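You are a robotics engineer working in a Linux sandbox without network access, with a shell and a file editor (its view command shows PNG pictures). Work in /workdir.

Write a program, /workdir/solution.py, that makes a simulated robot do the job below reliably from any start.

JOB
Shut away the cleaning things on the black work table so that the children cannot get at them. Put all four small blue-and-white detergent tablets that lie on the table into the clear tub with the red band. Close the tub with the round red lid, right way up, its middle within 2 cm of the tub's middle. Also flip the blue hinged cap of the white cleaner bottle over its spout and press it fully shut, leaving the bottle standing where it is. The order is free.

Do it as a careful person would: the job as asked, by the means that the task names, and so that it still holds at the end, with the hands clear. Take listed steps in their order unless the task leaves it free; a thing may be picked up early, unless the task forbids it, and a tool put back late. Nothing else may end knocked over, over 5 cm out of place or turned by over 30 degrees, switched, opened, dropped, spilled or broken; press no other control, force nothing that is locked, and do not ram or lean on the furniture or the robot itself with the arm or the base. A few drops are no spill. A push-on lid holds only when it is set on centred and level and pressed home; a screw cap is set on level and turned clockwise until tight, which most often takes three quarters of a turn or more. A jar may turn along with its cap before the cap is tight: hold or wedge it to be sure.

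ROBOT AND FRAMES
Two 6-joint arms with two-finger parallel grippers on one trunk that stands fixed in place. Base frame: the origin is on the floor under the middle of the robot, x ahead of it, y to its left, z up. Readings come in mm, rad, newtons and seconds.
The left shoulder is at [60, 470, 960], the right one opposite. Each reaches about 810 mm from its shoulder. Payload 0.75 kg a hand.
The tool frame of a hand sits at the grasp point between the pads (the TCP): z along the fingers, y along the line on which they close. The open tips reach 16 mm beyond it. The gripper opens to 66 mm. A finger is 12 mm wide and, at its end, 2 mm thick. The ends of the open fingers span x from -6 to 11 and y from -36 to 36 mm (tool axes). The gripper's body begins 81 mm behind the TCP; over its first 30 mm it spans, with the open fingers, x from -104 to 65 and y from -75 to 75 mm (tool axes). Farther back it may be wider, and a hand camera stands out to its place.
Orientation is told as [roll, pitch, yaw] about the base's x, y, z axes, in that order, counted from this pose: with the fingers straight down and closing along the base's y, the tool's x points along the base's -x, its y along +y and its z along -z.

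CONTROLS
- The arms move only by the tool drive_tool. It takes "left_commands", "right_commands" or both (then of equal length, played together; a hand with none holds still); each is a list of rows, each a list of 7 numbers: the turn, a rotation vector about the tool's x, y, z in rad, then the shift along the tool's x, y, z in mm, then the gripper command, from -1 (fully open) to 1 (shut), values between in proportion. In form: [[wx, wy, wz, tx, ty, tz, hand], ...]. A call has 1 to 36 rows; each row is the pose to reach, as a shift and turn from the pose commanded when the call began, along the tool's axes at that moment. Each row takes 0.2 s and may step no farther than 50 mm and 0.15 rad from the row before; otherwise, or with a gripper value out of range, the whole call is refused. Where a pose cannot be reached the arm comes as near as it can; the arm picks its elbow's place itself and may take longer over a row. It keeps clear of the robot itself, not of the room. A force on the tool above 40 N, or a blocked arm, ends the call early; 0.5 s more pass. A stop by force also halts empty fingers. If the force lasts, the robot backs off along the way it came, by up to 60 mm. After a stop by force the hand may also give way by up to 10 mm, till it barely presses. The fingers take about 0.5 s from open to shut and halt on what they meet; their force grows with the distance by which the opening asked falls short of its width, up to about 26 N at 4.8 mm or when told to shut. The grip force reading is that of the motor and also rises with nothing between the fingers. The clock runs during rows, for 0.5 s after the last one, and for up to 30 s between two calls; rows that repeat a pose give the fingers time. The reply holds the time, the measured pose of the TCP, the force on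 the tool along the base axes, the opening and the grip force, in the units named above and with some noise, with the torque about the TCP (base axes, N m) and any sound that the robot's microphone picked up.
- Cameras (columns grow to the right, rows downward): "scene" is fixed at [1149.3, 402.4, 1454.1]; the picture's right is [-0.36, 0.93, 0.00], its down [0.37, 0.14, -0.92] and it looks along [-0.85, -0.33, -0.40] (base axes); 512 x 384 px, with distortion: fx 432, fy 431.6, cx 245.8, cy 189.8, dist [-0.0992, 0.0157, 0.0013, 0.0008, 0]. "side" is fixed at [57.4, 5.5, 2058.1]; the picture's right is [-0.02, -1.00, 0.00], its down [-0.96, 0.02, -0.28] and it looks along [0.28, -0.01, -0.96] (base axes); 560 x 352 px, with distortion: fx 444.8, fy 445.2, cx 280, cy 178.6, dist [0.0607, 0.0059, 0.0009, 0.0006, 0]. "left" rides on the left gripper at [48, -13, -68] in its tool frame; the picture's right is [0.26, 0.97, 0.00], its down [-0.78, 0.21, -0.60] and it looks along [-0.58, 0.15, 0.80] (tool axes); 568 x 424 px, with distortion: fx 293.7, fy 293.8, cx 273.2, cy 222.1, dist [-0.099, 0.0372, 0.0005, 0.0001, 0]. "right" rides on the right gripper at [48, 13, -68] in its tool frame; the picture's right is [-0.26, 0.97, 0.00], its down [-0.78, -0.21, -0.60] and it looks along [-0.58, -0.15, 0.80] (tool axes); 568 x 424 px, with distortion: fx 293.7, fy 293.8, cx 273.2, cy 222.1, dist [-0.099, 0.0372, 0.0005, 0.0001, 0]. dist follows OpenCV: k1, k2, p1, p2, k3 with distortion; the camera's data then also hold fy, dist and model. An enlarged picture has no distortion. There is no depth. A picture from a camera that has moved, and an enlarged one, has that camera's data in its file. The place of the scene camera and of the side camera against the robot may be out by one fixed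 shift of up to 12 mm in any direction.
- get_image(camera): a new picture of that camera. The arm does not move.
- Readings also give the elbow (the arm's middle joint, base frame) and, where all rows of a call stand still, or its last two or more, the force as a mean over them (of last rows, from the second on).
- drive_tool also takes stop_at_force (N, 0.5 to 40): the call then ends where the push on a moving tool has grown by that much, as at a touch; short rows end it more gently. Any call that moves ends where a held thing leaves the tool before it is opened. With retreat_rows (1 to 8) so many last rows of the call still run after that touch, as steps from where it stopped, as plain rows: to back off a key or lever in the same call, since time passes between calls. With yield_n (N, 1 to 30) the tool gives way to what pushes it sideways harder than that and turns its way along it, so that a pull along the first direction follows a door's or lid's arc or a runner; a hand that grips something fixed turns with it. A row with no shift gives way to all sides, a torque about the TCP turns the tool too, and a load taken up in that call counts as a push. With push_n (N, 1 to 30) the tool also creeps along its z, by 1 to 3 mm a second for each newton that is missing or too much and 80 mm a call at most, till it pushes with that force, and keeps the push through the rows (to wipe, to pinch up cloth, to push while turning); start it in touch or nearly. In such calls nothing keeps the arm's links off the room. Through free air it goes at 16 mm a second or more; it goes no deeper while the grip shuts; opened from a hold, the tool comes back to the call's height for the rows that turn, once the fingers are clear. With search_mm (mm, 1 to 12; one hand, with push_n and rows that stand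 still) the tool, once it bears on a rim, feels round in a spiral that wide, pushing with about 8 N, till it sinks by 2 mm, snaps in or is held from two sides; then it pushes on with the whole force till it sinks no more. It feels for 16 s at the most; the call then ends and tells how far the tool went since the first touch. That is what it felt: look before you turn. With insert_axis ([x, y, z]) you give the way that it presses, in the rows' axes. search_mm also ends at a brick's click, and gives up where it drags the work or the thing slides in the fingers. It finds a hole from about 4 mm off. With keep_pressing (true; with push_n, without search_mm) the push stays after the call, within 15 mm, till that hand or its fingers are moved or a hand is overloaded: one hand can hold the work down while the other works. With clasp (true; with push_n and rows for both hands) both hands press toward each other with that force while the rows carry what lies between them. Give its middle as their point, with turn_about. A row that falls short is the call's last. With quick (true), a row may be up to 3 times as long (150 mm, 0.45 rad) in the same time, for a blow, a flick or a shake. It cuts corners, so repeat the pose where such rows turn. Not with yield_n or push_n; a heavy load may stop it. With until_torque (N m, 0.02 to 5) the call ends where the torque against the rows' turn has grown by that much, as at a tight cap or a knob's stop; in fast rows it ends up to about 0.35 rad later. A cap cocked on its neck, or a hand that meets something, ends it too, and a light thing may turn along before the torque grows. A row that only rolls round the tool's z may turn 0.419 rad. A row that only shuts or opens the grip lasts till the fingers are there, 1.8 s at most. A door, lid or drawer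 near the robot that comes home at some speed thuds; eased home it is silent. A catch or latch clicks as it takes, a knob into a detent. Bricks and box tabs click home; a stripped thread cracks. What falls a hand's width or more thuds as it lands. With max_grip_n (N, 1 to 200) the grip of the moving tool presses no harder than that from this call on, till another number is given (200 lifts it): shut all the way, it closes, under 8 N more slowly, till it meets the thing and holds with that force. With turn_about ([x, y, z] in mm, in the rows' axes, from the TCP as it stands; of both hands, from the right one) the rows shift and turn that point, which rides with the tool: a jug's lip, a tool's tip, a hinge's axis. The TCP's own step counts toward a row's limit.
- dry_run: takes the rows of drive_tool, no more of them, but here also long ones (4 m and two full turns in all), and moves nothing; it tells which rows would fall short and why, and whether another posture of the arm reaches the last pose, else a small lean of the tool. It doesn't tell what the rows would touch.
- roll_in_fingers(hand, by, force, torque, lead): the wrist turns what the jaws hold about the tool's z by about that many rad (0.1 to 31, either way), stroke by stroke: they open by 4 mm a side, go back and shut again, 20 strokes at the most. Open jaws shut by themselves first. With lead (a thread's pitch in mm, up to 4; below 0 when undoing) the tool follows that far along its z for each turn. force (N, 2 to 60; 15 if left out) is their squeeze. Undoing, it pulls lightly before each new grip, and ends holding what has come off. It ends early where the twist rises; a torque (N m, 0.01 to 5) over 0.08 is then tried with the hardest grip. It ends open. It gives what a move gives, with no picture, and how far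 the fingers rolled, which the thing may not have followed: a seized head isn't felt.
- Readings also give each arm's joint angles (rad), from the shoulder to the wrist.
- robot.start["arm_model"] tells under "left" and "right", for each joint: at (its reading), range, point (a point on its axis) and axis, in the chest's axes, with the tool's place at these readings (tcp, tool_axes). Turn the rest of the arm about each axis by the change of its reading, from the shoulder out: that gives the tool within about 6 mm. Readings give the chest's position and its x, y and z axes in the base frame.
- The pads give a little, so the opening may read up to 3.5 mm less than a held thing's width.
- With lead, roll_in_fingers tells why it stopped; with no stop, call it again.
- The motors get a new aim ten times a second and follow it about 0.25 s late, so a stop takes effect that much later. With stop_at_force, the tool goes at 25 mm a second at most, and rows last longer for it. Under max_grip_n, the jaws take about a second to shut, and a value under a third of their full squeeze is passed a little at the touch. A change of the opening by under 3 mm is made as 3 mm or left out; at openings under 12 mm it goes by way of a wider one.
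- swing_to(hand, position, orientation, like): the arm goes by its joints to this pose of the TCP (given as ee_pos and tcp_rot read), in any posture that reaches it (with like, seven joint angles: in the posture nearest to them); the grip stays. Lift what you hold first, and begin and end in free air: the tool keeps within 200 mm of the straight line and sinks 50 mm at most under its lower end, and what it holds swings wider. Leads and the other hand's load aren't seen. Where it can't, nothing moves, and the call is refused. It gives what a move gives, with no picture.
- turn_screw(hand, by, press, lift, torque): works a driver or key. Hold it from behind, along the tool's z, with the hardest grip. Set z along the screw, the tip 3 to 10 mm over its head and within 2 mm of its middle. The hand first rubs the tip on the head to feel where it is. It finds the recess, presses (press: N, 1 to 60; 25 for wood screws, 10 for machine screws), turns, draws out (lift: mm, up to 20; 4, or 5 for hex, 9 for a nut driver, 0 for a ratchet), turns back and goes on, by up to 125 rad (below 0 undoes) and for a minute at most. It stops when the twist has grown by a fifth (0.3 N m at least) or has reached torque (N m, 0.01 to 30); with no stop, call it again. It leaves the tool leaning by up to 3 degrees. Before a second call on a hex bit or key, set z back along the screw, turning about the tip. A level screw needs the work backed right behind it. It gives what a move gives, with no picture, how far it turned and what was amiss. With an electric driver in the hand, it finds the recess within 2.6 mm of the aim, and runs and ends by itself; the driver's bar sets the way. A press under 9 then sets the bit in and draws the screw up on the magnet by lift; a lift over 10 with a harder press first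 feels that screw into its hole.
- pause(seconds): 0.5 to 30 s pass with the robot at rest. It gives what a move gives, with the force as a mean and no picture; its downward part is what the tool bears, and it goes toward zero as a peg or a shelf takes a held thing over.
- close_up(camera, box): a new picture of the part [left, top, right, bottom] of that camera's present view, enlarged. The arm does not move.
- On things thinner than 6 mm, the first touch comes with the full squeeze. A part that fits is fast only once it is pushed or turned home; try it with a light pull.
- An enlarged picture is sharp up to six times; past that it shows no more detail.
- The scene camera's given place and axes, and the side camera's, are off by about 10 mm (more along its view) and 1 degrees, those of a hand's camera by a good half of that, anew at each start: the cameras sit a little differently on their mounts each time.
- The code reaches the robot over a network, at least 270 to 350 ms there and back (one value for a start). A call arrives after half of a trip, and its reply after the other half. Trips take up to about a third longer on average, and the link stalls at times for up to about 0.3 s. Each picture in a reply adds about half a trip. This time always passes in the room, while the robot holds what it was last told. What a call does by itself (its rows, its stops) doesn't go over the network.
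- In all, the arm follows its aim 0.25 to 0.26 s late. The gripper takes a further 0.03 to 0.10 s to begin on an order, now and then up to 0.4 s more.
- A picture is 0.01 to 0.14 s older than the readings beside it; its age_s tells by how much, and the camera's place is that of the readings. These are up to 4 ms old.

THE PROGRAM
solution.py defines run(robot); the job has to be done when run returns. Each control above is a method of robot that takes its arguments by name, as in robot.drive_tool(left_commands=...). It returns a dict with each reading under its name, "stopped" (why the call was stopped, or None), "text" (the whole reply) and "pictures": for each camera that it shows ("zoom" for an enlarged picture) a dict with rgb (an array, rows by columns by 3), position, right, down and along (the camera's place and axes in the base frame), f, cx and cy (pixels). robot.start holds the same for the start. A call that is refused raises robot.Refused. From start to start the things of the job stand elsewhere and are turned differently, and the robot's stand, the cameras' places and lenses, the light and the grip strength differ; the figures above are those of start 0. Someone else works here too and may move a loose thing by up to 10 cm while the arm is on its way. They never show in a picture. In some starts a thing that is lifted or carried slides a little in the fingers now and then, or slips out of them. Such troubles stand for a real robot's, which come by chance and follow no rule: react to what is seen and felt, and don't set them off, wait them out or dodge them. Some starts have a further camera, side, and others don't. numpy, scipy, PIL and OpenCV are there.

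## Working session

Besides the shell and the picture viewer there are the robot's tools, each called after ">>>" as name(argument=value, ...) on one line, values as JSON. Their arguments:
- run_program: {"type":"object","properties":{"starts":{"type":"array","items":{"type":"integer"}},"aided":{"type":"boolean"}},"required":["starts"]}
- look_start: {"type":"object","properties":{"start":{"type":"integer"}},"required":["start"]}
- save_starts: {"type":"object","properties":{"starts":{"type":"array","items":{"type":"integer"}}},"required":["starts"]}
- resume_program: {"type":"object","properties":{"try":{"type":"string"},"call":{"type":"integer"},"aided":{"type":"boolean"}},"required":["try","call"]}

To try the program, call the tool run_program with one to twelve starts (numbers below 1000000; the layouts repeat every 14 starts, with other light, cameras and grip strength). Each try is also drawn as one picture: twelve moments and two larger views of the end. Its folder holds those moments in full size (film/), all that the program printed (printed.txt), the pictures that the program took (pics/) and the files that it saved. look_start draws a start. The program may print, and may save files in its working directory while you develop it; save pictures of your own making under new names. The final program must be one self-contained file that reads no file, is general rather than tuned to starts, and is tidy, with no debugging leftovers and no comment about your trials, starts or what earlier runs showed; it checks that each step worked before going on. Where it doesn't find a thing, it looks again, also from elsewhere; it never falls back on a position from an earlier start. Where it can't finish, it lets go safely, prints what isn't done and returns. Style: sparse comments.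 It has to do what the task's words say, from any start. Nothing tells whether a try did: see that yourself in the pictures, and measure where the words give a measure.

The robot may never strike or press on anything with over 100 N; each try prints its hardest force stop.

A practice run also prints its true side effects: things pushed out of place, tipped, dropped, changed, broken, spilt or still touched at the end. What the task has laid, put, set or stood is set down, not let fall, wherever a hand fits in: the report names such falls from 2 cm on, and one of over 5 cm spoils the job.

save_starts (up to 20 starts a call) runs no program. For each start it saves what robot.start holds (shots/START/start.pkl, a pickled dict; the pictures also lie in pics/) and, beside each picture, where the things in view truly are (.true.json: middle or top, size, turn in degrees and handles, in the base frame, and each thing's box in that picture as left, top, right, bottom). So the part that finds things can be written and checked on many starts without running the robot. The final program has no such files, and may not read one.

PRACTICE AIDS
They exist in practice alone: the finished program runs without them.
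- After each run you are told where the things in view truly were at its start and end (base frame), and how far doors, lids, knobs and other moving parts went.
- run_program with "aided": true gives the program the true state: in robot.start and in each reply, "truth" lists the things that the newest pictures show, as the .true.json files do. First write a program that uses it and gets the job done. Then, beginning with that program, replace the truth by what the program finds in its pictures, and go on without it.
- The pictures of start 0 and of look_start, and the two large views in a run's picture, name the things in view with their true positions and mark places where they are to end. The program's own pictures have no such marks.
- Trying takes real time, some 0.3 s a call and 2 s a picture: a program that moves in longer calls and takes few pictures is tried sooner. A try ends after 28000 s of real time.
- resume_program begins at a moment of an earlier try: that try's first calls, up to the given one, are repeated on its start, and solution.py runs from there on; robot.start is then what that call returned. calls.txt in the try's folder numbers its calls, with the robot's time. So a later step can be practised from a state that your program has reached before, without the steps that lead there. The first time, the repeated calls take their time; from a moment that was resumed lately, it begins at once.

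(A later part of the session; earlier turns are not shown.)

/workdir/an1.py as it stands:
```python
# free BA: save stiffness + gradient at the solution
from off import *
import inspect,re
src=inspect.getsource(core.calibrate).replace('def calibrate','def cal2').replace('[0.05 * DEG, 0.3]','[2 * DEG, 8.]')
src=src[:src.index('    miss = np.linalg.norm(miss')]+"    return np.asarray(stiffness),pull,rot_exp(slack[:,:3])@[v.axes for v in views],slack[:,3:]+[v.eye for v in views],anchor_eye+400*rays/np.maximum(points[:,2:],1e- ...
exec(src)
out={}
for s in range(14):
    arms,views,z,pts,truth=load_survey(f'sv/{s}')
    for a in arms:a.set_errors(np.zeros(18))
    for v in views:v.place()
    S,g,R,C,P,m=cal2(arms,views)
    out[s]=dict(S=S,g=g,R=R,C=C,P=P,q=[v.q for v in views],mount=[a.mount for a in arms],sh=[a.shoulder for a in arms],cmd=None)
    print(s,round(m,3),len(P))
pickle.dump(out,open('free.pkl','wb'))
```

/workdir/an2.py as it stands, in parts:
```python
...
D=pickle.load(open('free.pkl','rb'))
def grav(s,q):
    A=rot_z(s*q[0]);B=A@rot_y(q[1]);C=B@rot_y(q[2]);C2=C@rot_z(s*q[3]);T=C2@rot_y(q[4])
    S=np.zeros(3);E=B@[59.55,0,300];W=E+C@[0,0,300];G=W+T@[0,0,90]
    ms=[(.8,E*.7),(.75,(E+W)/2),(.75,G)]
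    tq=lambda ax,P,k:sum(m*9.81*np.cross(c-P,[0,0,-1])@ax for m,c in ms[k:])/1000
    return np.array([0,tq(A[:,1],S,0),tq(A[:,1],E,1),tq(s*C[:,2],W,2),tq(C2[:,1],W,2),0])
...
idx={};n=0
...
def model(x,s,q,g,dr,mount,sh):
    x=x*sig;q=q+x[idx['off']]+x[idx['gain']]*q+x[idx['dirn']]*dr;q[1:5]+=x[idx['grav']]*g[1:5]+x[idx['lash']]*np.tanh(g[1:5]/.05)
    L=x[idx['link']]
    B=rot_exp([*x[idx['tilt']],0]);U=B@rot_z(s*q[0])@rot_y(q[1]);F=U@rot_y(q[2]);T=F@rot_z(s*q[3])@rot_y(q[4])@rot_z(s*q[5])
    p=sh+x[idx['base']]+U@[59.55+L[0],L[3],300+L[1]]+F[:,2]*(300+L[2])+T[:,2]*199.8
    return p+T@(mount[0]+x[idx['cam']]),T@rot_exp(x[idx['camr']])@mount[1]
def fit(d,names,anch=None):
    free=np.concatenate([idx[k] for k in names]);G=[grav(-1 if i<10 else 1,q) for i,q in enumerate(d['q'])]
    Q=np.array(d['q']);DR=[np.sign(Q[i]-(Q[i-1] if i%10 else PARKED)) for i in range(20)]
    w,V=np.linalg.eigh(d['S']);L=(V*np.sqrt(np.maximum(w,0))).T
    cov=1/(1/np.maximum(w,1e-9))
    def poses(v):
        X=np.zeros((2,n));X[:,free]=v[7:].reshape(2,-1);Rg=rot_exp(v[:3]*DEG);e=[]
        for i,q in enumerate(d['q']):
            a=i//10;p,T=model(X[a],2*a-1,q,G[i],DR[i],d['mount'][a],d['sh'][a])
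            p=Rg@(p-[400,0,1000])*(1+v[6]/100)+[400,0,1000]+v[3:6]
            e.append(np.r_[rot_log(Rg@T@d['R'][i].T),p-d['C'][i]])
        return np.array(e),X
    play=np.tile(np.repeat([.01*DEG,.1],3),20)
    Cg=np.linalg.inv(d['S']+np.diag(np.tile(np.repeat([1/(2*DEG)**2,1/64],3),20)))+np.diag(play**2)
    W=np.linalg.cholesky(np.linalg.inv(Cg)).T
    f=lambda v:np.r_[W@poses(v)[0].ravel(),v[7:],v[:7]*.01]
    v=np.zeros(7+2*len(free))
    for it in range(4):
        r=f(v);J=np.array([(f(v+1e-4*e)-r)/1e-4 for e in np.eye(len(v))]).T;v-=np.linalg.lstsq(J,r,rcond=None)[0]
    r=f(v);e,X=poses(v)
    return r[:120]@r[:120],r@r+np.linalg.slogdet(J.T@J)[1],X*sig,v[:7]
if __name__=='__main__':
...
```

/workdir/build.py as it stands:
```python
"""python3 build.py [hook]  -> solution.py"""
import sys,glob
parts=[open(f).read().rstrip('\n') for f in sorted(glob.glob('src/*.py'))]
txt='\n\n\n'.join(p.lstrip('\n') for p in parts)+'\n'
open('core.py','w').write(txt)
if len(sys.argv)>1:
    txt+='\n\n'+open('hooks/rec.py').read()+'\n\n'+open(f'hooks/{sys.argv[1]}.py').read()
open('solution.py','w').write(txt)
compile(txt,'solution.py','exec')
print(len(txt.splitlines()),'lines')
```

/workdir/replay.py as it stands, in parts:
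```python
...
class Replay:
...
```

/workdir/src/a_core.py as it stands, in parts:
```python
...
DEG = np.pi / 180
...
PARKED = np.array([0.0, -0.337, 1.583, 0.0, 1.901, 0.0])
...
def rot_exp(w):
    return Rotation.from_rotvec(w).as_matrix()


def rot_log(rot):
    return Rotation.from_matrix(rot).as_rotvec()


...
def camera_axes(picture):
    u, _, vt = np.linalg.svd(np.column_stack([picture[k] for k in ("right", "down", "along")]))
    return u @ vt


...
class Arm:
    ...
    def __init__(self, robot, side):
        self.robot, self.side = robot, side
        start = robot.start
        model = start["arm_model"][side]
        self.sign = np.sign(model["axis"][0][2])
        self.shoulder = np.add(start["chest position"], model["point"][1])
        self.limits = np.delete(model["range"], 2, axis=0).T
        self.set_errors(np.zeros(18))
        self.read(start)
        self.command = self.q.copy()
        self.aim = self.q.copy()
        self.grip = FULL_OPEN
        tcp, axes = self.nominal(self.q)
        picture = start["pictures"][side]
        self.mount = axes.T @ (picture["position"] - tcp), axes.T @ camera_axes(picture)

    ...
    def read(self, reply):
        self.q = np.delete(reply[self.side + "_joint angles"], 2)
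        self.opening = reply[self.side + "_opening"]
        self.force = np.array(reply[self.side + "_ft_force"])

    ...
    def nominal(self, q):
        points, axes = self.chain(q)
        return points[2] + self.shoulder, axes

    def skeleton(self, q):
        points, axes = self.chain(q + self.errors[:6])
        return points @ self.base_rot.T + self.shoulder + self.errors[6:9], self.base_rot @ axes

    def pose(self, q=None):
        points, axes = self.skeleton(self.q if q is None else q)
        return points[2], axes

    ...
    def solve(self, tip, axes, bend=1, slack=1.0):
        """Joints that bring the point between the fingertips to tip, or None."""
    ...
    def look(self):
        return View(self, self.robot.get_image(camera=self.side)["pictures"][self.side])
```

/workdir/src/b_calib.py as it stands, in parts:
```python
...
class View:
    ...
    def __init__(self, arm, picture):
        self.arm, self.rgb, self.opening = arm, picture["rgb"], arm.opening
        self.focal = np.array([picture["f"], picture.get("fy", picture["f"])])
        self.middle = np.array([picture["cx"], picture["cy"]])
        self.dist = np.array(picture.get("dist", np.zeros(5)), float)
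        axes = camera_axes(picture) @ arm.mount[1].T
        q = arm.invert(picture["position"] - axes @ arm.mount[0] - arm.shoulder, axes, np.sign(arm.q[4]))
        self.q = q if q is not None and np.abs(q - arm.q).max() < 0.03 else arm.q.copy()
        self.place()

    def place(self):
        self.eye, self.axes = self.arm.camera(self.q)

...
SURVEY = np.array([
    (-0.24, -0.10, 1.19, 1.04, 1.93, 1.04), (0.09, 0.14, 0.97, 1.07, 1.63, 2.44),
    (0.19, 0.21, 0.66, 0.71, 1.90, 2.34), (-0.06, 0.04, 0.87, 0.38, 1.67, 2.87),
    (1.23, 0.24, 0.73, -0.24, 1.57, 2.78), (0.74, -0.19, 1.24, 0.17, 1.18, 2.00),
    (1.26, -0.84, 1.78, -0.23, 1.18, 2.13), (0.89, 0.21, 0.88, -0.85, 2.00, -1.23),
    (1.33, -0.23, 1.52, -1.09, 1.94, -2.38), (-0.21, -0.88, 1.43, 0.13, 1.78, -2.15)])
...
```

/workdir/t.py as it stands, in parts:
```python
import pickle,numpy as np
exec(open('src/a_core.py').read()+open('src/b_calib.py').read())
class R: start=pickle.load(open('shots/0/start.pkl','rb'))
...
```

```bash
cd /workdir && cat > an3.py <<'EOF'
from an2 import *
import an2,inspect
src=inspect.getsource(fit).replace("X*sig,v[:7]","X*sig,v[:7],e").replace('def fit','def fit2')
exec(src)
for s in map(int,sys.argv[1:]):
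    d=D[s];c,_,X,g,e=fit2(d,['off','cam','camr','tilt'])
    print(s,c,g,X[:,:6]/DEG)
    R=Replay(f'sv/{s}');ims=[i for i,l in enumerate(R.log) if l[0]=='get_image']
    for i in range(20):
        side='left' if i<10 else 'right';pic=R.log[ims[i]][2]['pictures'][side];q0=np.delete(R.log[ims[i]-1][2][side+'_joint angles'],2)
        print(i,d['R'][i].T@e[i,:3]/DEG,e[i,3:],'age',pic.get('age_s'),'dq',(d['q'][i]-q0)/DEG,'lag',(d['q'][i]-SURVEY[i%10])/DEG)
EOF
python3 an3.py 3 11
```

```text
3 25001.138248789328 [  0.25 -11.65  -0.08  51.22  -3.3   45.57  -6.92] [[-2.09  0.13  0.4   2.33  0.69  3.86]
 [-0.51 -0.32 -0.85  2.39 -1.4  -1.04]]
0 [ -2.24 -10.93   3.48] [ -9.29 -26.35  -0.62] age 0.053 dq [ 0.04 -0.24  0.4  -0.01 -0.16 -0.07] lag [-0.02 -0.58  0.8  -0.18 -0.05 -0.36]
1 [ 5.09 -9.07  6.01] [-20.24 -19.19  24.79] age 0.039 dq [ 0.22 -0.01 -0.02 -0.09 -0.19  0.19] lag [ 0.05 -0.64  0.78 -0.6   0.1  -0.22]
2 [  5.58 -10.39   1.19] [-17.97 -18.4   17.98] age 0.053 dq [ 0.28  0.04 -0.02 -0.11 -0.07  0.18] lag [ 0.39 -0.42  0.26 -0.4  -0.24  0.58]
3 [11.66 -1.82  3.39] [-22.94 -28.5   29.11] age 0.045 dq [ 0.43 -0.    0.07 -0.23 -0.17  0.31] lag [ 0.37  1.2   0.24  0.   -0.17 -0.43]
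4 [  5.25 -10.24  -2.37] [  9.59  -4.83 -12.01] age 0.044 dq [ 0.25  0.3  -0.38 -0.21  0.01  0.18] lag [ 0.76  1.16 -0.9  -1.07  0.87  0.29]
5 [  2.16 -11.52   0.18] [ -3.78 -12.97  -3.4 ] age 0.035 dq [ 0.32 -0.08  0.24 -0.2  -0.26  0.21] lag [ 1.41  1.52 -0.62 -1.75  0.42  1.02]
6 [ -0.65 -11.41   1.85] [ 14.92 -23.01 -38.68] age 0.053 dq [ 0.71 -0.03  0.38 -0.63 -0.2   0.67] lag [ 2.6   0.37 -0.02 -2.58  0.72  2.04]
7 [ 0.7  11.81  0.98] [  1.48 -22.    10.46] age 0.047 dq [-0.07  0.57 -0.98 -0.19  0.3  -0.34] lag [ 0.56  0.46 -0.7  -0.71  0.18 -0.57]
8 [10.51  2.19 -5.21] [  7.26 -21.97  -8.6 ] age 0.042 dq [ 0.01  0.41 -0.21 -0.05 -0.09  0.13] lag [ 0.53  1.61 -0.32 -0.23  0.54  0.59]
9 [0.06 8.21 9.16] [  6.05 -40.44 -35.19] age 0.051 dq [0. 0. 0. 0. 0. 0.] lag [ 0.86 -0.4   0.69 -0.46  0.    0.17]
10 [-2.68 10.55 -4.43] [-5.58 27.6   1.2 ] age 0.039 dq [ 0.18  0.15 -0.34  0.08  0.09  0.22] lag [ 0.23 -0.13  0.06 -0.2  -0.31  0.05]
11 [ 4.1   9.19 -6.69] [-18.94  19.53  25.17] age 0.033 dq [ 0.11  0.41 -0.62  0.09 -0.05  0.08] lag [-0.06  0.81 -1.3  -0.19  0.35  0.19]
12 [ 4.22 10.9  -2.04] [-16.77  19.42  19.64] age 0.046 dq [ 0.08  0.55 -0.88  0.12  0.04  0.21] lag [-0.1   1.41 -2.37  0.12  0.56  0.55]
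13 [11.46  3.07 -3.62] [-21.95  30.85  31.62] age 0.052 dq [-0.08  0.43 -0.47  0.22 -0.08 -0.04] lag [ 0.27  1.92 -0.7   0.22  0.04 -0.39]
14 [ 3.99 10.92  1.01] [  8.97   3.19 -16.38] age 0.037 dq [-0.13  0.34 -0.59  0.24  0.01 -0.24] lag [ 0.27  0.68 -0.7  -0.74  0.64 -0.12]
15 [ 1.51 11.4  -1.52] [-3.39 12.24 -7.02] age 0.025 dq [-0.05  0.3  -0.45  0.24  0.01 -0.15] lag [ 0.92  1.96 -1.02 -1.02  0.13  0.48]
16 [-0.73 11.12 -3.18] [ 16.49  20.99 -42.25] age 0.03 dq [-0.56  0.21 -0.13  0.63 -0.2  -0.56] lag [ 1.68  0.85 -0.42 -1.78 -0.2   0.87]
17 [  1.94 -11.84  -2.35] [ 2.02 25.    9.59] age 0.047 dq [-0.24 -0.11  0.1  -0.19 -0.19 -0.24] lag [ 0.27 -0.22  0.1  -0.71  0.03 -0.36]
18 [11.05 -0.93  4.6 ] [  7.29  20.54 -11.38] age 0.022 dq [-0.37 -0.08 -0.07 -0.11 -0.38 -0.32] lag [-0.08  1.3  -0.47 -0.57  0.08 -0.14]
19 [ 1.78 -8.23 -9.13] [  5.42  41.7  -37.15] age 0.041 dq [0. 0. 0. 0. 0. 0.] lag [-1.95 -0.46  0.74  1.38  0.29 -1.2 ]
11 10222.789970930318 [ 7.33 -6.06 -2.61 37.06 36.65 13.26 -0.07] [[ 1.22  0.54 -1.02 -1.81 -3.6   0.59]
 [ 0.89 -0.06  0.15 -3.61 -1.62  0.8 ]]
0 [-5.72 -2.86  7.16] [15.95 -8.57 53.58] age 0.04 dq [-0.1  -0.38  0.73 -0.1  -0.1  -0.33] lag [-0.16 -0.73  0.96 -0.21  0.01 -0.62]
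1 [-4.56 -7.75  3.54] [  9.4  -16.5   54.88] age 0.024 dq [ 0.15 -0.58  0.96 -0.14 -0.36 -0.13] lag [ 0.2  -0.81  0.9  -0.66  0.04 -0.25]
2 [-4.21 -8.22  2.7 ] [  7.42 -16.23  48.1 ] age 0.029 dq [ 0.18 -0.89  1.53 -0.3  -0.61 -0.29] lag [ 0.18 -0.95  1.01 -0.59 -0.38  0.05]
3 [ 3.77 -8.12  3.88] [ 15.5  -18.24  72.64] age 0.021 dq [ 0.31 -0.72  1.14 -0.36 -0.56  0.16] lag [ 0.37  0.71  0.8  -0.13 -0.45 -0.18]
4 [-2.95 -8.04  3.97] [ 0.01  2.55 -6.15] age 0.02 dq [ 0.33 -0.38  1.01 -0.27 -0.48  0.47] lag [ 0.73 -0.15  1.07 -1.02 -0.25  0.7 ]
5 [-3.14 -5.99  6.6 ] [ 4.88 -6.7  20.35] age 0.026 dq [ 0.17 -0.28  0.68 -0.17 -0.45  0.15] lag [ 0.86  0.98  0.73 -1.09 -0.33  0.55]
6 [-3.07 -3.78  8.47] [12.35  4.09 17.22] age 0.024 dq [ 0.56 -0.27  0.5  -0.48 -0.21  0.56] lag [ 4.29  0.07  0.9  -4.21  0.07  3.31]
7 [4.56 4.55 6.98] [14.15 -2.89 36.12] age 0.027 dq [ 0.21  0.53 -0.69 -0.16  0.3  -0.  ] lag [ 0.73  0.3  -0.29 -0.28  0.18  0.29]
8 [ 7.91 -4.84  2.24] [11.34  0.96 23.84] age 0.022 dq [ 0.38  0.19  0.24 -0.04  0.11  0.55] lag [ 0.78  1.68 -0.05 -0.38  0.68  0.9 ]
9 [3.43 0.19 9.12] [22.7   2.47 49.69] age 0.022 dq [0. 0. 0. 0. 0. 0.] lag [ 2.35 -0.4   0.74 -1.38 -0.17  0.97]
10 [3.52 8.36 3.59] [-19.62   3.72 -48.37] age 0.038 dq [-0.08  0.08 -0.26  0.05  0.12  0.18] lag [ 0.09 -0.2   0.15 -0.06  0.12  0.01]
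11 [ 8.96  1.17 -2.93] [-16.85  -3.86 -22.31] age 0.025 dq [-0.04  0.33 -0.54  0.1   0.12  0.23] lag [-0.09  0.39 -0.54 -0.3   0.24 -0.  ]
12 [9.2  2.3  0.94] [-17.13  -4.56 -24.23] age 0.041 dq [-0.02  0.48 -0.78  0.19  0.3   0.28] lag [-0.13  0.65 -1.3   0.02  0.53  0.8 ]
13 [ 7.11 -6.43  0.61] [-22.58  -5.83 -41.1 ] age 0.033 dq [-0.18  0.35 -0.5   0.21  0.27  0.02] lag [ 0.05  1.84 -0.96  0.16  0.5  -0.04]
14 [7.52 2.49 5.43] [ 0.6   3.11 -8.36] age 0.034 dq [-0.12  0.17 -0.39  0.12  0.2  -0.06] lag [ 0.11  0.4  -0.22 -0.34  0.77  0.06]
15 [4.91 5.43 6.08] [ -9.23  -0.22 -20.81] age 0.031 dq [-0.06  0.08 -0.27  0.02  0.18  0.03] lag [ 0.34  1.57 -0.61 -0.44  0.47  0.15]
16 [1.69 7.11 5.7 ] [ -8.68  12.68 -57.76] age 0.042 dq [-0.05  0.08 -0.17 -0.04  0.1   0.06] lag [ 2.58  0.59 -0.17 -2.68  0.61  1.89]
17 [-4.25 -6.96  5.98] [-11.26   2.1  -29.82] age 0.042 dq [-0.17 -0.27  0.25  0.11 -0.22 -0.01] lag [ 0.47 -0.09  0.42 -0.3  -0.1   0.05]
18 [ 2.32 -6.26  7.31] [ -7.76   4.45 -36.69] age 0.02 dq [-0.25 -0.11 -0.15  0.05 -0.09 -0.2 ] lag [ 0.15  1.27 -0.15 -0.29  0.25  0.26]
19 [  0.29 -10.37   4.73] [-25.57  10.82 -89.82] age 0.03 dq [0. 0. 0. 0. 0. 0.] lag [ 1.72 -0.4   0.86 -1.38 -0.11  1.09]
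```

```bash
cd /workdir && python3 - <<'EOF'
s=open('src/a_core.py').read()
old=s[s.index("        axes = camera_axes(picture) @ arm.mount[1].T\n"):s.index("        self.place()\n\n    def place")]
s=s.replace(old,"""        axes = camera_axes(picture) @ arm.mount[1].T
        self.q = arm.match(picture["position"] - axes @ arm.mount[0], axes)
""")
s=s.replace('''    def skeleton(self, q):''','''    def match(self, tcp, axes):
        """The joints close to the last reading that give this nominal pose."""
        def gap(q):
            at, frame = self.nominal(q)
            return np.r_[at - tcp, 300 * rot_log(frame @ axes.T)]

        q = self.q.copy()
        slope = np.array([gap(q + 1e-4 * unit) - gap(q) for unit in np.eye(6)]).T * 1e4
        for _ in range(3):
            q -= np.linalg.solve(slope.T @ slope + 100 * np.eye(6), slope.T @ gap(q))
        return q

    def skeleton(self, q):''')
open('src/a_core.py','w').write(s)
s=open('an2.py').read()
s=s.replace("Cg=np.linalg.inv(d['S']+np.diag(np.tile(np.repeat([1/(2*DEG)**2,1/64],3),20)))+np.diag(play**2)","u=np.tile(np.repeat([1/300,1],3),20);w,V=np.linalg.eigh(d['S']*u*u[:,None]);Cg=(V[:,7:]/np.maximum(w[7:],1e-3))@V[:,7:].T*u*u[:,None]+np.diag(play**2)")
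open('an2.py','w').write(s)
EOF
python3 build.py survey; python3 an1.py >/dev/null; timeout 500 python3 an2.py; python3 an3.py 7
```

```text
416 lines
0 :298/522 base:277/513 tilt:190/428 grav:215/487 gain:168/467 link:231/487 lash:265/519 dirn:233/544 base+tilt:169/416 grav+lash:197/496 grav+dirn:178/532
3 :26018/26261 base:24042/24302 tilt:25001/25265 grav:21619/21970 gain:17946/18285 link:21196/21497 lash:21275/21585 dirn:21229/21564 base+tilt:23525/23798 grav+lash:19557/20002 grav+dirn:18661/19086
5 :6212/6439 base:5729/5969 tilt:5988/6231 grav:5467/5748 gain:4850/5161 link:5262/5526 lash:5564/5836 dirn:5208/5522 base+tilt:5645/5895 grav+lash:5108/5434 grav+dirn:4538/4903
7 :10219/10452 base:9349/9597 tilt:9883/10134 grav:8594/8885 gain:7232/7551 link:8856/9133 lash:8376/8663 dirn:7992/8313 base+tilt:8895/9156 grav+lash:7993/8316 grav+dirn:7186/7556
11 :10413/10644 base:10469/10712 tilt:10223/10470 grav:9115/9401 gain:7991/8314 link:8489/8757 lash:10292/10563 dirn:8299/8617 base+tilt:10345/10600 grav+lash:8461/8807 grav+dirn:6431/6814
7 9883.209645163639 [-0.04 -3.96  4.53 25.39 12.27 -2.07  2.28] [[ 1.2  -0.79 -0.18 -2.97 -2.59  2.06]
 [-1.91 -0.02 -1.32  3.44  1.66  1.02]]
0 [-3.32 -4.6  -2.29] [-29.1    5.47   2.71] age 0.031 dq [-0.12  0.38 -0.59  0.24  0.33  0.13] lag [-0.06  0.09 -0.48 -0.16  0.27 -0.04]
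1 [ 3.5  -4.88 -1.36] [-21.15  13.83  12.2 ] age 0.014 dq [-0.33  0.49 -0.53  0.3   0.26 -0.1 ] lag [-0.56  0.14 -0.13 -0.21  0.78 -0.33]
2 [ 2.23 -4.36 -3.71] [-20.59  11.28  10.08] age 0.026 dq [-0.33  0.58 -0.81  0.38  0.4   0.02] lag [-0.21  0.12 -0.23 -0.2  -0.17  0.25]
3 [ 5.21 -1.27 -3.05] [-32.64  17.15  14.76] age 0.025 dq [-0.56  0.38 -0.53  0.48  0.26 -0.32] lag [-0.62  1.87 -1.39  0.48  0.78 -0.66]
4 [ 0.07 -4.3  -4.41] [ 0.19 -6.56 -8.18] age 0.038 dq [-0.29 -0.11  0.01  0.29 -0.13 -0.28] lag [-0.17  0.12  0.3  -0.34  0.21 -0.28]
5 [-2.08 -4.96 -2.95] [-12.46  -0.11  -1.93] age 0.017 dq [-0.39  0.14 -0.32  0.5   0.24 -0.38] lag [ 0.3   1.74 -1.35 -0.76  1.05  0.14]
6 [-3.86 -4.75 -1.32] [-22.68 -12.4  -17.18] age 0.023 dq [-0.94 -0.09 -0.21  1.06  0.08 -0.93] lag [ 1.35  0.31 -0.33 -1.29  0.25  0.73]
7 [ 3.29  4.45 -2.55] [-16.17   3.62   1.81] age 0.039 dq [-0.04 -0.6   1.01  0.07 -0.31  0.22] lag [ 0.36 -0.54  1.01 -0.22 -0.31  0.22]
8 [ 2.78 -1.76 -5.18] [-16.32  -3.18  -6.47] age 0.035 dq [-0.13 -0.3   0.21  0.02 -0.2  -0.14] lag [ 0.15  1.07 -0.19 -0.15  0.43  0.2 ]
9 [ 5.27  4.29 -0.56] [-44.35 -12.   -12.57] age 0.025 dq [0. 0. 0. 0. 0. 0.] lag [-0.69 -0.57  1.15  0.23 -0.46 -0.63]
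10 [ 0.3   2.99 -5.12] [27.14 -3.81  1.81] age 0.035 dq [ 0.02 -0.23  0.25 -0.01 -0.08 -0.06] lag [-0.04 -0.4   0.36 -0.12 -0.08 -0.17]
11 [-0.37  2.93 -5.13] [20.57  7.11 10.12] age 0.021 dq [ 0.19 -0.31  0.24 -0.13 -0.26  0.06] lag [ 0.24 -0.31  0.18 -0.64  0.14  0.06]
12 [ 0.86  4.22 -4.01] [19.4   5.56  7.27] age 0.036 dq [ 0.19 -0.43  0.55 -0.19 -0.31 -0.02] lag [ 0.19 -0.14 -0.25 -0.36  0.03  0.49]
13 [ 3.51  2.07 -4.72] [30.27  5.28 13.35] age 0.042 dq [ 0.26 -0.32  0.31 -0.25 -0.22  0.18] lag [ 0.2   1.4  -0.66 -0.02  0.41  0.06]
14 [ 2.98  4.09 -2.99] [ 2.83 -1.1  -7.19] age 0.019 dq [ 0.21  0.06 -0.03 -0.21 -0.    0.15] lag [ 0.73  0.69 -0.38 -1.07  0.57  0.38]
15 [ 2.4   4.03 -3.72] [11.64  0.72  0.16] age 0.034 dq [ 0.23 -0.11  0.18 -0.19 -0.17  0.19] lag [ 1.32  0.86  0.64 -1.85 -0.4   0.88]
16 [ 1.9   3.34 -3.99] [ 17.74 -16.15 -12.93] age 0.017 dq [ 0.74 -0.06  0.13 -0.75  0.04  0.63] lag [ 4.75  0.17  0.42 -4.48  0.84  3.38]
17 [-1.02 -4.14 -4.08] [22.66  1.68  0.28] age 0.046 dq [ 0.09  0.43 -0.62 -0.21  0.32 -0.14] lag [ 0.6   0.49 -0.45 -0.38  0.32 -0.08]
18 [ 5.62 -1.81 -1.7 ] [17.72 -4.98 -4.37] age 0.025 dq [ 0.13  0.22 -0.1  -0.1   0.17  0.06] lag [ 0.64  1.49 -0.1  -0.55  0.63  0.41]
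19 [-2.86 -1.31 -7.22] [ 25.86 -19.66 -10.61] age 0.029 dq [0. 0. 0. 0. 0. 0.] lag [ 0.11 -0.57  0.74  0.06 -0.17 -0.11]Traceback (most recent call last):
  File "<stdin>", line 2, in <module>
ValueError: substring not found
```

```bash
cd /workdir && python3 - <<'EOF'
s=open('src/b_calib.py').read()
old=s[s.index("        axes = camera_axes(picture) @ arm.mount[1].T\n"):s.index("        self.place()\n\n    def place")]
s=s.replace(old,"""        axes = camera_axes(picture) @ arm.mount[1].T
        self.q = arm.match(picture["position"] - axes @ arm.mount[0], axes)
""")
open('src/b_calib.py','w').write(s)
s=open('src/a_core.py').read()
s=s.replace('''    def skeleton(self, q):''','''    def match(self, tcp, axes):
        """The joints close to the last reading that give this nominal pose."""
        def gap(q):
            at, frame = self.nominal(q)
            return np.r_[at - tcp, 300 * rot_log(frame @ axes.T)]

        q = self.q.copy()
        slope = np.array([gap(q + 1e-4 * unit) - gap(q) for unit in np.eye(6)]).T * 1e4
        for _ in range(3):
            q -= np.linalg.solve(slope.T @ slope + 100 * np.eye(6), slope.T @ gap(q))
        return q

    def skeleton(self, q):''')
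open('src/a_core.py','w').write(s)
s=open('an2.py').read()
s=s.replace("Cg=np.linalg.inv(d['S']+np.diag(np.tile(np.repeat([1/(2*DEG)**2,1/64],3),20)))+np.diag(play**2)","u=np.tile(np.repeat([1/300,1],3),20);w,V=np.linalg.eigh(d['S']*u*u[:,None]);Cg=(V[:,7:]/np.maximum(w[7:],1e-3))@V[:,7:].T*u*u[:,None]+np.diag(play**2)")
open('an2.py','w').write(s)
EOF
python3 build.py survey; python3 an1.py >/dev/null; timeout 500 python3 an2.py; python3 an3.py 7 | cut -c1-70
```

```text
427 lines
0 :196/483 base:191/490 tilt:99/402 grav:140/475 gain:113/476 link:158/477 lash:174/491 dirn:159/534 base+tilt:98/408 grav+lash:123/484 grav+dirn:118/536
3 :25666/25968 base:23050/23369 tilt:24822/25145 grav:22207/22596 gain:17960/18361 link:21599/21954 lash:22751/23109 dirn:21351/21746 base+tilt:22852/23184 grav+lash:20621/21088 grav+dirn:19252/19723
5 :6031/6320 base:5713/6014 tilt:5929/6232 grav:5458/5802 gain:4814/5187 link:5444/5766 lash:5649/5982 dirn:4870/5247 base+tilt:5697/6007 grav+lash:5097/5491 grav+dirn:4321/4748
7 :9918/10211 base:8851/9159 tilt:9411/9724 grav:8306/8662 gain:6783/7165 link:7699/8033 lash:8256/8607 dirn:7655/8037 base+tilt:8579/8899 grav+lash:7620/8014 grav+dirn:6835/7270
11 :11955/12245 base:11908/12210 tilt:11682/11988 grav:10590/10936 gain:9388/9773 link:10583/10908 lash:11480/11819 dirn:9254/9633 base+tilt:11676/11990 grav+lash:9613/10041 grav+dirn:7148/7599
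7 9411.477005827532 [-0.22  0.59  0.59 -1.55  4.58 -5.37  1.1 ] [[ 1.3
 [-1.99  0.   -1.33  3.45  1.62  1.02]]
0 [-0.54  0.29  0.  ] [1.18 0.24 0.44] age 0.031 dq [-0.12  0.38 -0.59
1 [-0.34 -0.45 -0.53] [ 0.71 -0.48 -0.86] age 0.014 dq [-0.33  0.49 -0
2 [-0.44 -0.22 -0.42] [ 1.06 -0.25 -0.37] age 0.026 dq [-0.33  0.58 -0
3 [-0.12 -0.81 -0.42] [0.07 0.01 1.06] age 0.025 dq [-0.56  0.38 -0.53
4 [-0.47 -0.17 -0.14] [ 1.59 -1.11 -2.44] age 0.038 dq [-0.29 -0.11  0
5 [-0.58 -0.04  0.1 ] [ 1.61 -0.03 -1.88] age 0.017 dq [-0.39  0.14 -0
6 [-0.75  0.16  0.24] [ 0.66  1.01 -0.89] age 0.023 dq [-0.94 -0.09 -0
7 [ 0.76 -0.39  0.1 ] [ 2.14 -1.85  0.25] age 0.039 dq [-0.04 -0.6   1
8 [-0.   -0.78  0.05] [ 0.43 -1.01 -1.24] age 0.035 dq [-0.13 -0.3   0
9 [ 1.12 -0.28 -0.16] [-2.81 -1.82  3.3 ] age 0.025 dq [ 4.28 -0.18  0
10 [-0.76 -0.18 -0.17] [ 0.56 -1.65  0.21] age 0.035 dq [ 0.02 -0.23  
11 [0.38 0.86 0.45] [-0.55 -0.53 -1.27] age 0.021 dq [ 0.19 -0.31  0.2
12 [0.1  0.48 0.58] [ 0.03 -0.03 -1.95] age 0.036 dq [ 0.19 -0.43  0.5
13 [0.81 1.07 0.49] [-0.99 -1.91  0.94] age 0.042 dq [ 0.26 -0.32  0.3
14 [ 0.35 -0.14  0.26] [ 0.17  3.18 -2.68] age 0.019 dq [ 0.21  0.06 -
15 [-0.23  0.26  0.05] [ 1.51  2.29 -0.15] age 0.034 dq [ 0.23 -0.11  
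16 [-0.66 -0.59 -0.33] [-0.74  0.53  2.87] age 0.017 dq [ 0.74 -0.06  
17 [ 1.1  -0.21 -0.09] [ 0.21  1.26 -2.05] age 0.046 dq [ 0.09  0.43 -
18 [ 0.33  0.27 -0.04] [-2.1   1.6   0.47] age 0.025 dq [ 0.13  0.22 -
19 [-0.48  1.1  -2.23] [-4.65  0.63  6.01] age 0.029 dq [-2.68  0.14 -
```

```bash
cd /workdir && cat > an4.py <<'EOF'
from an2 import *
def fit3(d,names):
    free=np.concatenate([idx[k] for k in names]);G=[grav(-1 if i<10 else 1,q) for i,q in enumerate(d['q'])]
    Q=np.array(d['q']);DR=[np.sign(Q[i]-(Q[i-1] if i%10 else PARKED)) for i in range(20)]
    def poses(v,dq=0):
        X=np.zeros((2,n));X[:,free]=v[7:].reshape(2,-1);Rg=rot_exp(v[:3]*DEG);e=[]
        for i,q in enumerate(d['q']):
            a=i//10;p,T=model(X[a],2*a-1,q+dq,G[i],DR[i],d['mount'][a],d['sh'][a])
            p=Rg@(p-[400,0,1000])*(1+v[6]/100)+[400,0,1000]+v[3:6]
            e.append(np.r_[rot_log(Rg@T@d['R'][i].T)*300,p-d['C'][i]])
        return np.array(e),X
    f=lambda v:np.r_[poses(v)[0].ravel()/.4,v[7:]]
    s=least_squares(f,np.zeros(7+2*len(free)),loss='soft_l1',max_nfev=12);e,X=poses(s.x)
    J=np.stack([(poses(s.x,1e-4*u)[0]-e)/1e-4 for u in np.eye(6)],-1)
    dq=-np.linalg.solve(J.transpose(0,2,1)@J+300*np.eye(6),J.transpose(0,2,1)@e[...,None])[...,0]
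    return e,dq,X*sig,G,DR
if __name__=='__main__':
  for s in map(int,sys.argv[1:]):
    e,dq,X,G,DR=fit3(D[s],['off','cam','camr'])
    print(s,X[:,:6]/DEG,X[:,6:9])
    for i in range(20): print(i,e[i,:3]/300/DEG,e[i,3:].round(1),'dq',dq[i]/DEG,DR[i].astype(int),G[i][3:5])
EOF
python3 an4.py 7 11
```

```text
7 [[ 1.51 -1.02  0.13 -3.11 -2.57  1.93]
 [-1.68 -0.   -0.68  3.77  1.6   1.2 ]] [[ 1.47 -1.87 -4.71]
 [-5.35  2.37  7.16]]
0 [-0.06 -0.01 -0.04] [ 3.2 -4.2  0.4] dq [-0.94 -0.47  0.56  0.2   0.63 -0.56] [-1  1 -1  1  1  1] [-0.47  0.18]
1 [-0.06 -0.05 -0.03] [-1.4 -3.9 -0.5] dq [-0.63  0.3  -0.55  0.23  0.63 -0.04] [ 1  1 -1  1 -1  1] [-0.52  0.27]
2 [-0.12  0.01 -0.01] [-0.2 -2.3  0.5] dq [-0.36 -0.14  0.27  0.04  0.12 -0.36] [ 1  1 -1 -1  1 -1] [-0.31  0.28]
3 [-0.03  0.09  0.01] [-2.8 -4.5 -0.2] dq [-0.79  0.71 -0.95  0.44  0.35 -0.56] [-1 -1  1 -1 -1  1] [-0.2   0.34]
4 [-0.01 -0.09  0.03] [2.8 0.5 1.8] dq [ 0.41 -0.44  1.05 -0.17 -0.42  0.51] [ 1  1 -1 -1 -1 -1] [0.13 0.37]
5 [ 0.08 -0.04  0.04] [ 3.1 -0.5  0.7] dq [ 0.35 -0.58  0.77 -0.21 -0.24  0.31] [-1 -1  1  1 -1 -1] [-0.08  0.51]
6 [ 0.32 -0.13  0.24] [ 5.4 -1.4 -0.4] dq [ 3.37 -0.47  0.15 -2.76  0.82  2.67] [ 1 -1  1 -1 -1  1] [0.12 0.56]
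7 [-0.02  0.06  0.02] [ 1.4 -6.9  1.4] dq [-0.46 -1.76  2.79  0.4  -0.99  0.6 ] [-1  1 -1 -1  1 -1] [0.41 0.12]
8 [0.04 0.04 0.05] [ 0.1 -2.   0.2] dq [-0.06 -0.41  0.44  0.01 -0.13  0.02] [ 1 -1  1 -1 -1 -1] [0.53 0.05]
9 [-0.12 -0.13  0.51] [-0.3 -8.8 -1.1] dq [ 9.18  0.32 -0.34 -6.97 -0.02  4.42] [-1 -1 -1  1 -1  1] [-0.03  0.48]
10 [-0.11  0.11 -0.05] [-0.1 -1.8  1. ] dq [ 0.34 -0.18  0.46 -0.09 -0.44 -0.19] [-1  1 -1  1  1  1] [-0.47  0.18]
11 [ 0.03 -0.03 -0.32] [-0.5 -1.3  0. ] dq [ 0.16  0.32 -0.46  0.06  0.21  0.08] [ 1  1 -1  1 -1  1] [-0.52  0.28]
12 [ 0.01  0.06 -0.21] [-0.1  0.1 -0.6] dq [-0.04  0.28 -0.56  0.15  0.3   0.02] [ 1  1 -1 -1  1 -1] [-0.31  0.28]
13 [-0.29 -0.21 -0.23] [ 0.1 -1.2  0.4] dq [ 0.07  0.05 -0.01  0.33  0.16  0.12] [-1 -1  1 -1 -1  1] [-0.19  0.35]
14 [0.09 0.14 0.05] [-1.   0.2 -1.5] dq [-0.1   0.34 -0.86 -0.11  0.5  -0.23] [ 1  1 -1 -1 -1 -1] [0.14 0.37]
15 [-0.18  0.13 -0.04] [-0.3  0.8  0.1] dq [-0.19 -0.16  0.29  0.25 -0.3  -0.26] [-1 -1  1  1 -1 -1] [-0.07  0.51]
16 [-1.02  0.52  0.02] [-0.5 -0.2  0.6] dq [-0.18 -0.45  0.87 -0.15 -1.56  0.1 ] [ 1 -1  1 -1  1  1] [0.15 0.55]
17 [-0.45 -0.01  0.  ] [-1.2 -1.7 -1. ] dq [-0.04  0.66 -1.36  0.18  0.32 -0.21] [-1  1 -1 -1  1 -1] [0.4  0.12]
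18 [-0.31  0.03  0.22] [-0.8 -0.3  0.9] dq [-0.16  0.12  0.01  0.21 -0.16  0.44] [ 1 -1  1 -1 -1 -1] [0.53 0.05]
19 [-0.23 -0.04  2.8 ] [ 0.2 -2.7  1.9] dq [-8.08 -0.28  0.5   4.17  0.47 -2.53] [-1 -1 -1  1 -1  1] [-0.06  0.48]
11 [[ 0.88  0.36 -0.64 -1.61 -3.66  0.66]
 [ 0.82  0.32 -0.25 -3.77 -1.87  0.38]] [[ 2.8  -4.69 -7.75]
 [-8.77 -0.5   2.4 ]]
0 [-0.19 -0.11  0.05] [0.1 0.7 0.2] dq [ 0.16 -0.01 -0.04 -0.21  0.06  0.1 ] [-1  1 -1  1  1  1] [-0.47  0.18]
1 [-0.12 -0.02  0.05] [-1.  -0.2  0.3] dq [-0.05  0.24 -0.3  -0.05  0.17  0.01] [ 1  1 -1  1 -1  1] [-0.52  0.28]
2 [-0.15 -0.06  0.06] [-0.8 -0.6 -0.1] dq [-0.12  0.36 -0.64  0.03  0.42  0.07] [ 1  1 -1 -1  1 -1] [-0.31  0.28]
3 [-0.16 -0.17  0.07] [-0.6  0.5 -0.8] dq [ 0.11  0.39 -0.81 -0.15  0.56  0.14] [-1 -1  1 -1 -1  1] [-0.2   0.35]
4 [-0.13  0.02  0.01] [-1.1  0.6 -1.5] dq [-0.12  0.58 -1.24  0.05  0.69 -0.36] [ 1  1 -1 -1 -1 -1] [0.14 0.37]
5 [-0.21  0.05  0.05] [ 0.2 -0.2  0.3] dq [ 0.01 -0.03  0.02 -0.09  0.13 -0.12] [-1 -1  1  1 -1 -1] [-0.08  0.51]
6 [0.55 0.14 0.2 ] [-0.3 -1.8  0.7] dq [-0.84 -0.5   0.59  0.86 -0.89 -0.64] [ 1 -1  1 -1  1  1] [0.15 0.55]
7 [-0.14 -0.06 -0.  ] [-1.3  0.3 -2.1] dq [-0.11  0.56 -1.22 -0.25  0.42 -0.75] [-1  1 -1 -1  1 -1] [0.4  0.12]
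8 [-0.11  0.02 -0.06] [-0.6  0.2  0.1] dq [-0.11  0.08 -0.04 -0.06 -0.02 -0.09] [ 1 -1  1 -1 -1 -1] [0.53 0.04]
9 [ 0.04 -0.03 -0.01] [1.3 0.8 0.6] dq [-0.49 -0.24  0.14  0.4   0.16 -0.2 ] [-1 -1 -1  1 -1  1] [-0.06  0.48]
10 [ 0.08  0.02 -0.06] [-0.  -0.1 -0.8] dq [ 0.03  0.11 -0.32 -0.01  0.14  0.12] [-1  1 -1  1  1  1] [-0.47  0.18]
11 [ 0.05 -0.1  -0.13] [-0.9  0.5 -0.3] dq [-0.1   0.33 -0.56  0.08  0.37  0.16] [ 1  1 -1  1 -1  1] [-0.52  0.28]
12 [ 0.1  -0.04 -0.06] [-0.6  0.7 -0.5] dq [-0.12  0.36 -0.72  0.08  0.44  0.11] [ 1  1 -1 -1  1 -1] [-0.31  0.28]
13 [-0.02  0.2   0.  ] [-0.5  0.3 -1.4] dq [-0.05  0.22 -0.54  0.05  0.12  0.02] [-1 -1  1 -1 -1  1] [-0.2   0.34]
14 [ 0.09 -0.02  0.1 ] [ 0.3 -0.9  1.5] dq [ 0.11  0.01  0.29 -0.13 -0.15  0.22] [ 1  1 -1 -1 -1 -1] [0.13 0.37]
15 [-0.13  0.05 -0.04] [0.9 0.2 0.6] dq [ 0.07 -0.26  0.46  0.03 -0.33  0.02] [-1 -1  1  1 -1 -1] [-0.09  0.51]
16 [-0.54  0.09 -0.17] [1.6 0.3 0.5] dq [ 0.76 -0.36  0.49 -0.6  -0.47  0.76] [ 1 -1  1 -1  1  1] [0.14 0.55]
17 [-0.04  0.29  0.11] [-0.3  0.1  1. ] dq [-0.02 -0.15  0.48 -0.05 -0.34  0.45] [-1  1 -1 -1  1 -1] [0.4  0.12]
18 [-0.13  0.22  0.1 ] [0.3 0.9 1.3] dq [ 0.03 -0.23  0.56 -0.04 -0.12  0.52] [ 1 -1  1 -1 -1 -1] [0.53 0.05]
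19 [ 0.08 -0.02 -3.42] [-0.6 -1.6  1.6] dq [ 5.45 -0.46  0.49 -1.68 -0.02  1.01] [-1 -1 -1  1 -1  1] [-0.02  0.48]
```

```bash
cd /workdir && python3 - <<'EOF'
s=open('an4.py').read()
s=s.replace("f=lambda v:np.r_[poses(v)[0].ravel()/.4,v[7:]]","use=[i for i in range(20) if i%10 not in(6,9)]\n    f=lambda v:np.r_[poses(v)[0][use].ravel()/.4,v[7:]]").replace("loss='soft_l1',max_nfev=12","method='lm'")
s=s[:s.index("if __name__")]+'''if __name__=='__main__':
  use=[i for i in range(20) if i%10 not in(6,9)]
  for s in map(int,sys.argv[1:]):
    o=[]
    for k in([],['base'],['base','tilt'],['base','grav'],['base','link'],['base','gain'],['base','dirn'],['base','lash'],['link']):
        e,dq,X,G,DR=fit3(D[s],['off','cam','camr']+k);o.append(f"{'+'.join(k)}:{np.sqrt((e[use,:3]**2).sum(1).mean())/300/DEG:.2f}d/{np.sqrt((e[use,3:]**2).sum(1).mean()):.2f}")
    print(s,*o)
  e,dq,X,G,DR=fit3(D[s],['off','cam','camr','base','tilt']);print(X[:,:6]/DEG,X[:,6:9],X[:,12:15])
  for i in range(20): print(i,e[i,:3]/300/DEG,e[i,3:].round(1),'dq',dq[i]/DEG,DR[i].astype(int),G[i][3:5])
'''
open('an4.py','w').write(s)
EOF
python3 an4.py 0 3 5 11 7
```

```text
0 :0.15d/0.62 base:0.14d/0.54 base+tilt:0.07d/0.37 base+grav:0.10d/0.47 base+link:0.13d/0.46 base+gain:0.10d/0.42 base+dirn:0.13d/0.51 base+lash:0.11d/0.51 link:0.13d/0.48
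3 :0.21d/1.01 base:0.18d/0.68 base+tilt:0.05d/0.34 base+grav:0.11d/0.54 base+link:0.18d/0.58 base+gain:0.11d/0.45 base+dirn:0.16d/0.64 base+lash:0.12d/0.65 link:0.18d/0.57
5 :0.11d/0.54 base:0.11d/0.39 base+tilt:0.05d/0.31 base+grav:0.06d/0.37 base+link:0.11d/0.32 base+gain:0.06d/0.31 base+dirn:0.10d/0.38 base+lash:0.08d/0.39 link:0.10d/0.38
11 :0.11d/0.87 base:0.11d/0.62 base+tilt:0.06d/0.53 base+grav:0.07d/0.55 base+link:0.11d/0.58 base+gain:0.07d/0.53 base+dirn:0.09d/0.53 base+lash:0.08d/0.61 link:0.10d/0.68
7 :0.11d/0.58 base:0.09d/0.46 base+tilt:0.07d/0.40 base+grav:0.08d/0.44 base+link:0.09d/0.44 base+gain:0.08d/0.42 base+dirn:0.08d/0.42 base+lash:0.07d/0.45 link:0.09d/0.47
[[ 1.88 -0.69 -0.27 -3.03 -2.61  2.04]
 [-1.87 -0.51 -0.16  3.74  1.81  1.24]] [[ 5.24 -1.71 -4.96]
 [-5.91  2.23  5.92]] [[-0.91  0.23 -1.24]
 [ 0.92 -0.23  1.24]]
0 [ 0.01 -0.01 -0.02] [0.1 0.  0.1] dq [-0.01 -0.04  0.08 -0.01 -0.03 -0.01] [-1  1 -1  1  1  1] [-0.47  0.18]
1 [-0.   -0.02 -0.01] [-0.1 -0.3 -0.1] dq [-0.04  0.01 -0.03  0.01  0.04  0.02] [ 1  1 -1  1 -1  1] [-0.52  0.27]
2 [-0.07  0.01  0.01] [ 0.1 -0.3  0.1] dq [-0.03 -0.03  0.04 -0.04  0.04 -0.06] [ 1  1 -1 -1  1 -1] [-0.31  0.28]
3 [0.01 0.01 0.03] [ 0.   0.3 -0. ] dq [ 0.04 -0.01  0.01  0.01 -0.01  0.01] [-1 -1  1 -1 -1  1] [-0.2   0.34]
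4 [-0.03 -0.02  0.02] [-0.   0.1 -0.1] dq [-0.01  0.08 -0.17  0.02  0.11 -0.05] [ 1  1 -1 -1 -1 -1] [0.13 0.37]
5 [0.04 0.01 0.02] [-0.1  0.2 -0.1] dq [ 0.02  0.04 -0.05  0.02 -0.02  0.01] [-1 -1  1  1 -1 -1] [-0.08  0.51]
6 [ 0.3  -0.    0.18] [-0.3  0.6 -0.5] dq [-0.45  0.06  0.02  0.58 -0.48 -0.35] [ 1 -1  1 -1 -1  1] [0.12 0.56]
7 [-0.02 -0.01 -0.  ] [-0.   0.   0.1] dq [-0.   -0.    0.03 -0.01 -0.01  0.  ] [-1  1 -1 -1  1 -1] [0.41 0.12]
8 [0.02 0.03 0.  ] [-0.  -0.1  0. ] dq [-0.01 -0.03  0.05 -0.01 -0.03  0.03] [ 1 -1  1 -1 -1 -1] [0.53 0.05]
9 [-0.07 -0.23  0.48] [-1.1  0.8 -0.1] dq [-0.11  0.17 -0.12  0.39  0.19 -0.38] [-1 -1 -1  1 -1  1] [-0.03  0.48]
10 [ 0.04 -0.02  0.05] [ 0.4 -0.7 -0.2] dq [ 0.12 -0.09  0.03 -0.06 -0.08  0.13] [-1  1 -1  1  1  1] [-0.47  0.18]
11 [ 0.07 -0.07 -0.01] [-0.2 -0.3  0.1] dq [ 0.05  0.08 -0.12 -0.06  0.05  0.11] [ 1  1 -1  1 -1  1] [-0.52  0.28]
12 [ 0.01  0.03 -0.03] [0.2 0.7 0.1] dq [-0.11 -0.13  0.22  0.01 -0.01 -0.18] [ 1  1 -1 -1  1 -1] [-0.31  0.28]
13 [-0.08 -0.02 -0.06] [ 0.   0.5 -0. ] dq [-0.13  0.02 -0.02  0.17  0.07 -0.09] [-1 -1  1 -1 -1  1] [-0.19  0.35]
14 [0.06 0.04 0.01] [-0.  -0.1  0.3] dq [ 0.01 -0.01  0.07 -0.05 -0.02 -0.01] [ 1  1 -1 -1 -1 -1] [0.14 0.37]
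15 [-0.14  0.05 -0.07] [-0.   0.3 -0.1] dq [-0.09 -0.06  0.11  0.2  -0.15 -0.15] [-1 -1  1  1 -1 -1] [-0.07  0.51]
16 [-0.96  0.35 -0.12] [ 1.2 -1.8 -2.9] dq [ 1.07  0.14 -0.15 -0.95 -0.81  0.97] [ 1 -1  1 -1  1  1] [0.15 0.55]
17 [ 0.02 -0.04  0.  ] [-0.3 -0.  -0.2] dq [-0.04  0.1  -0.19 -0.03  0.07 -0.12] [-1  1 -1 -1  1 -1] [0.4  0.12]
18 [-0.02  0.02 -0.  ] [ 0.  -0.4  0. ] dq [ 0.02  0.06 -0.06 -0.   -0.    0.04] [ 1 -1  1 -1 -1 -1] [0.53 0.05]
19 [0.28 0.06 3.02] [-0.5 -0.6 -2.4] dq [-7.16  0.42 -0.65  2.97  0.62 -2.31] [-1 -1 -1  1 -1  1] [-0.06  0.48]
```

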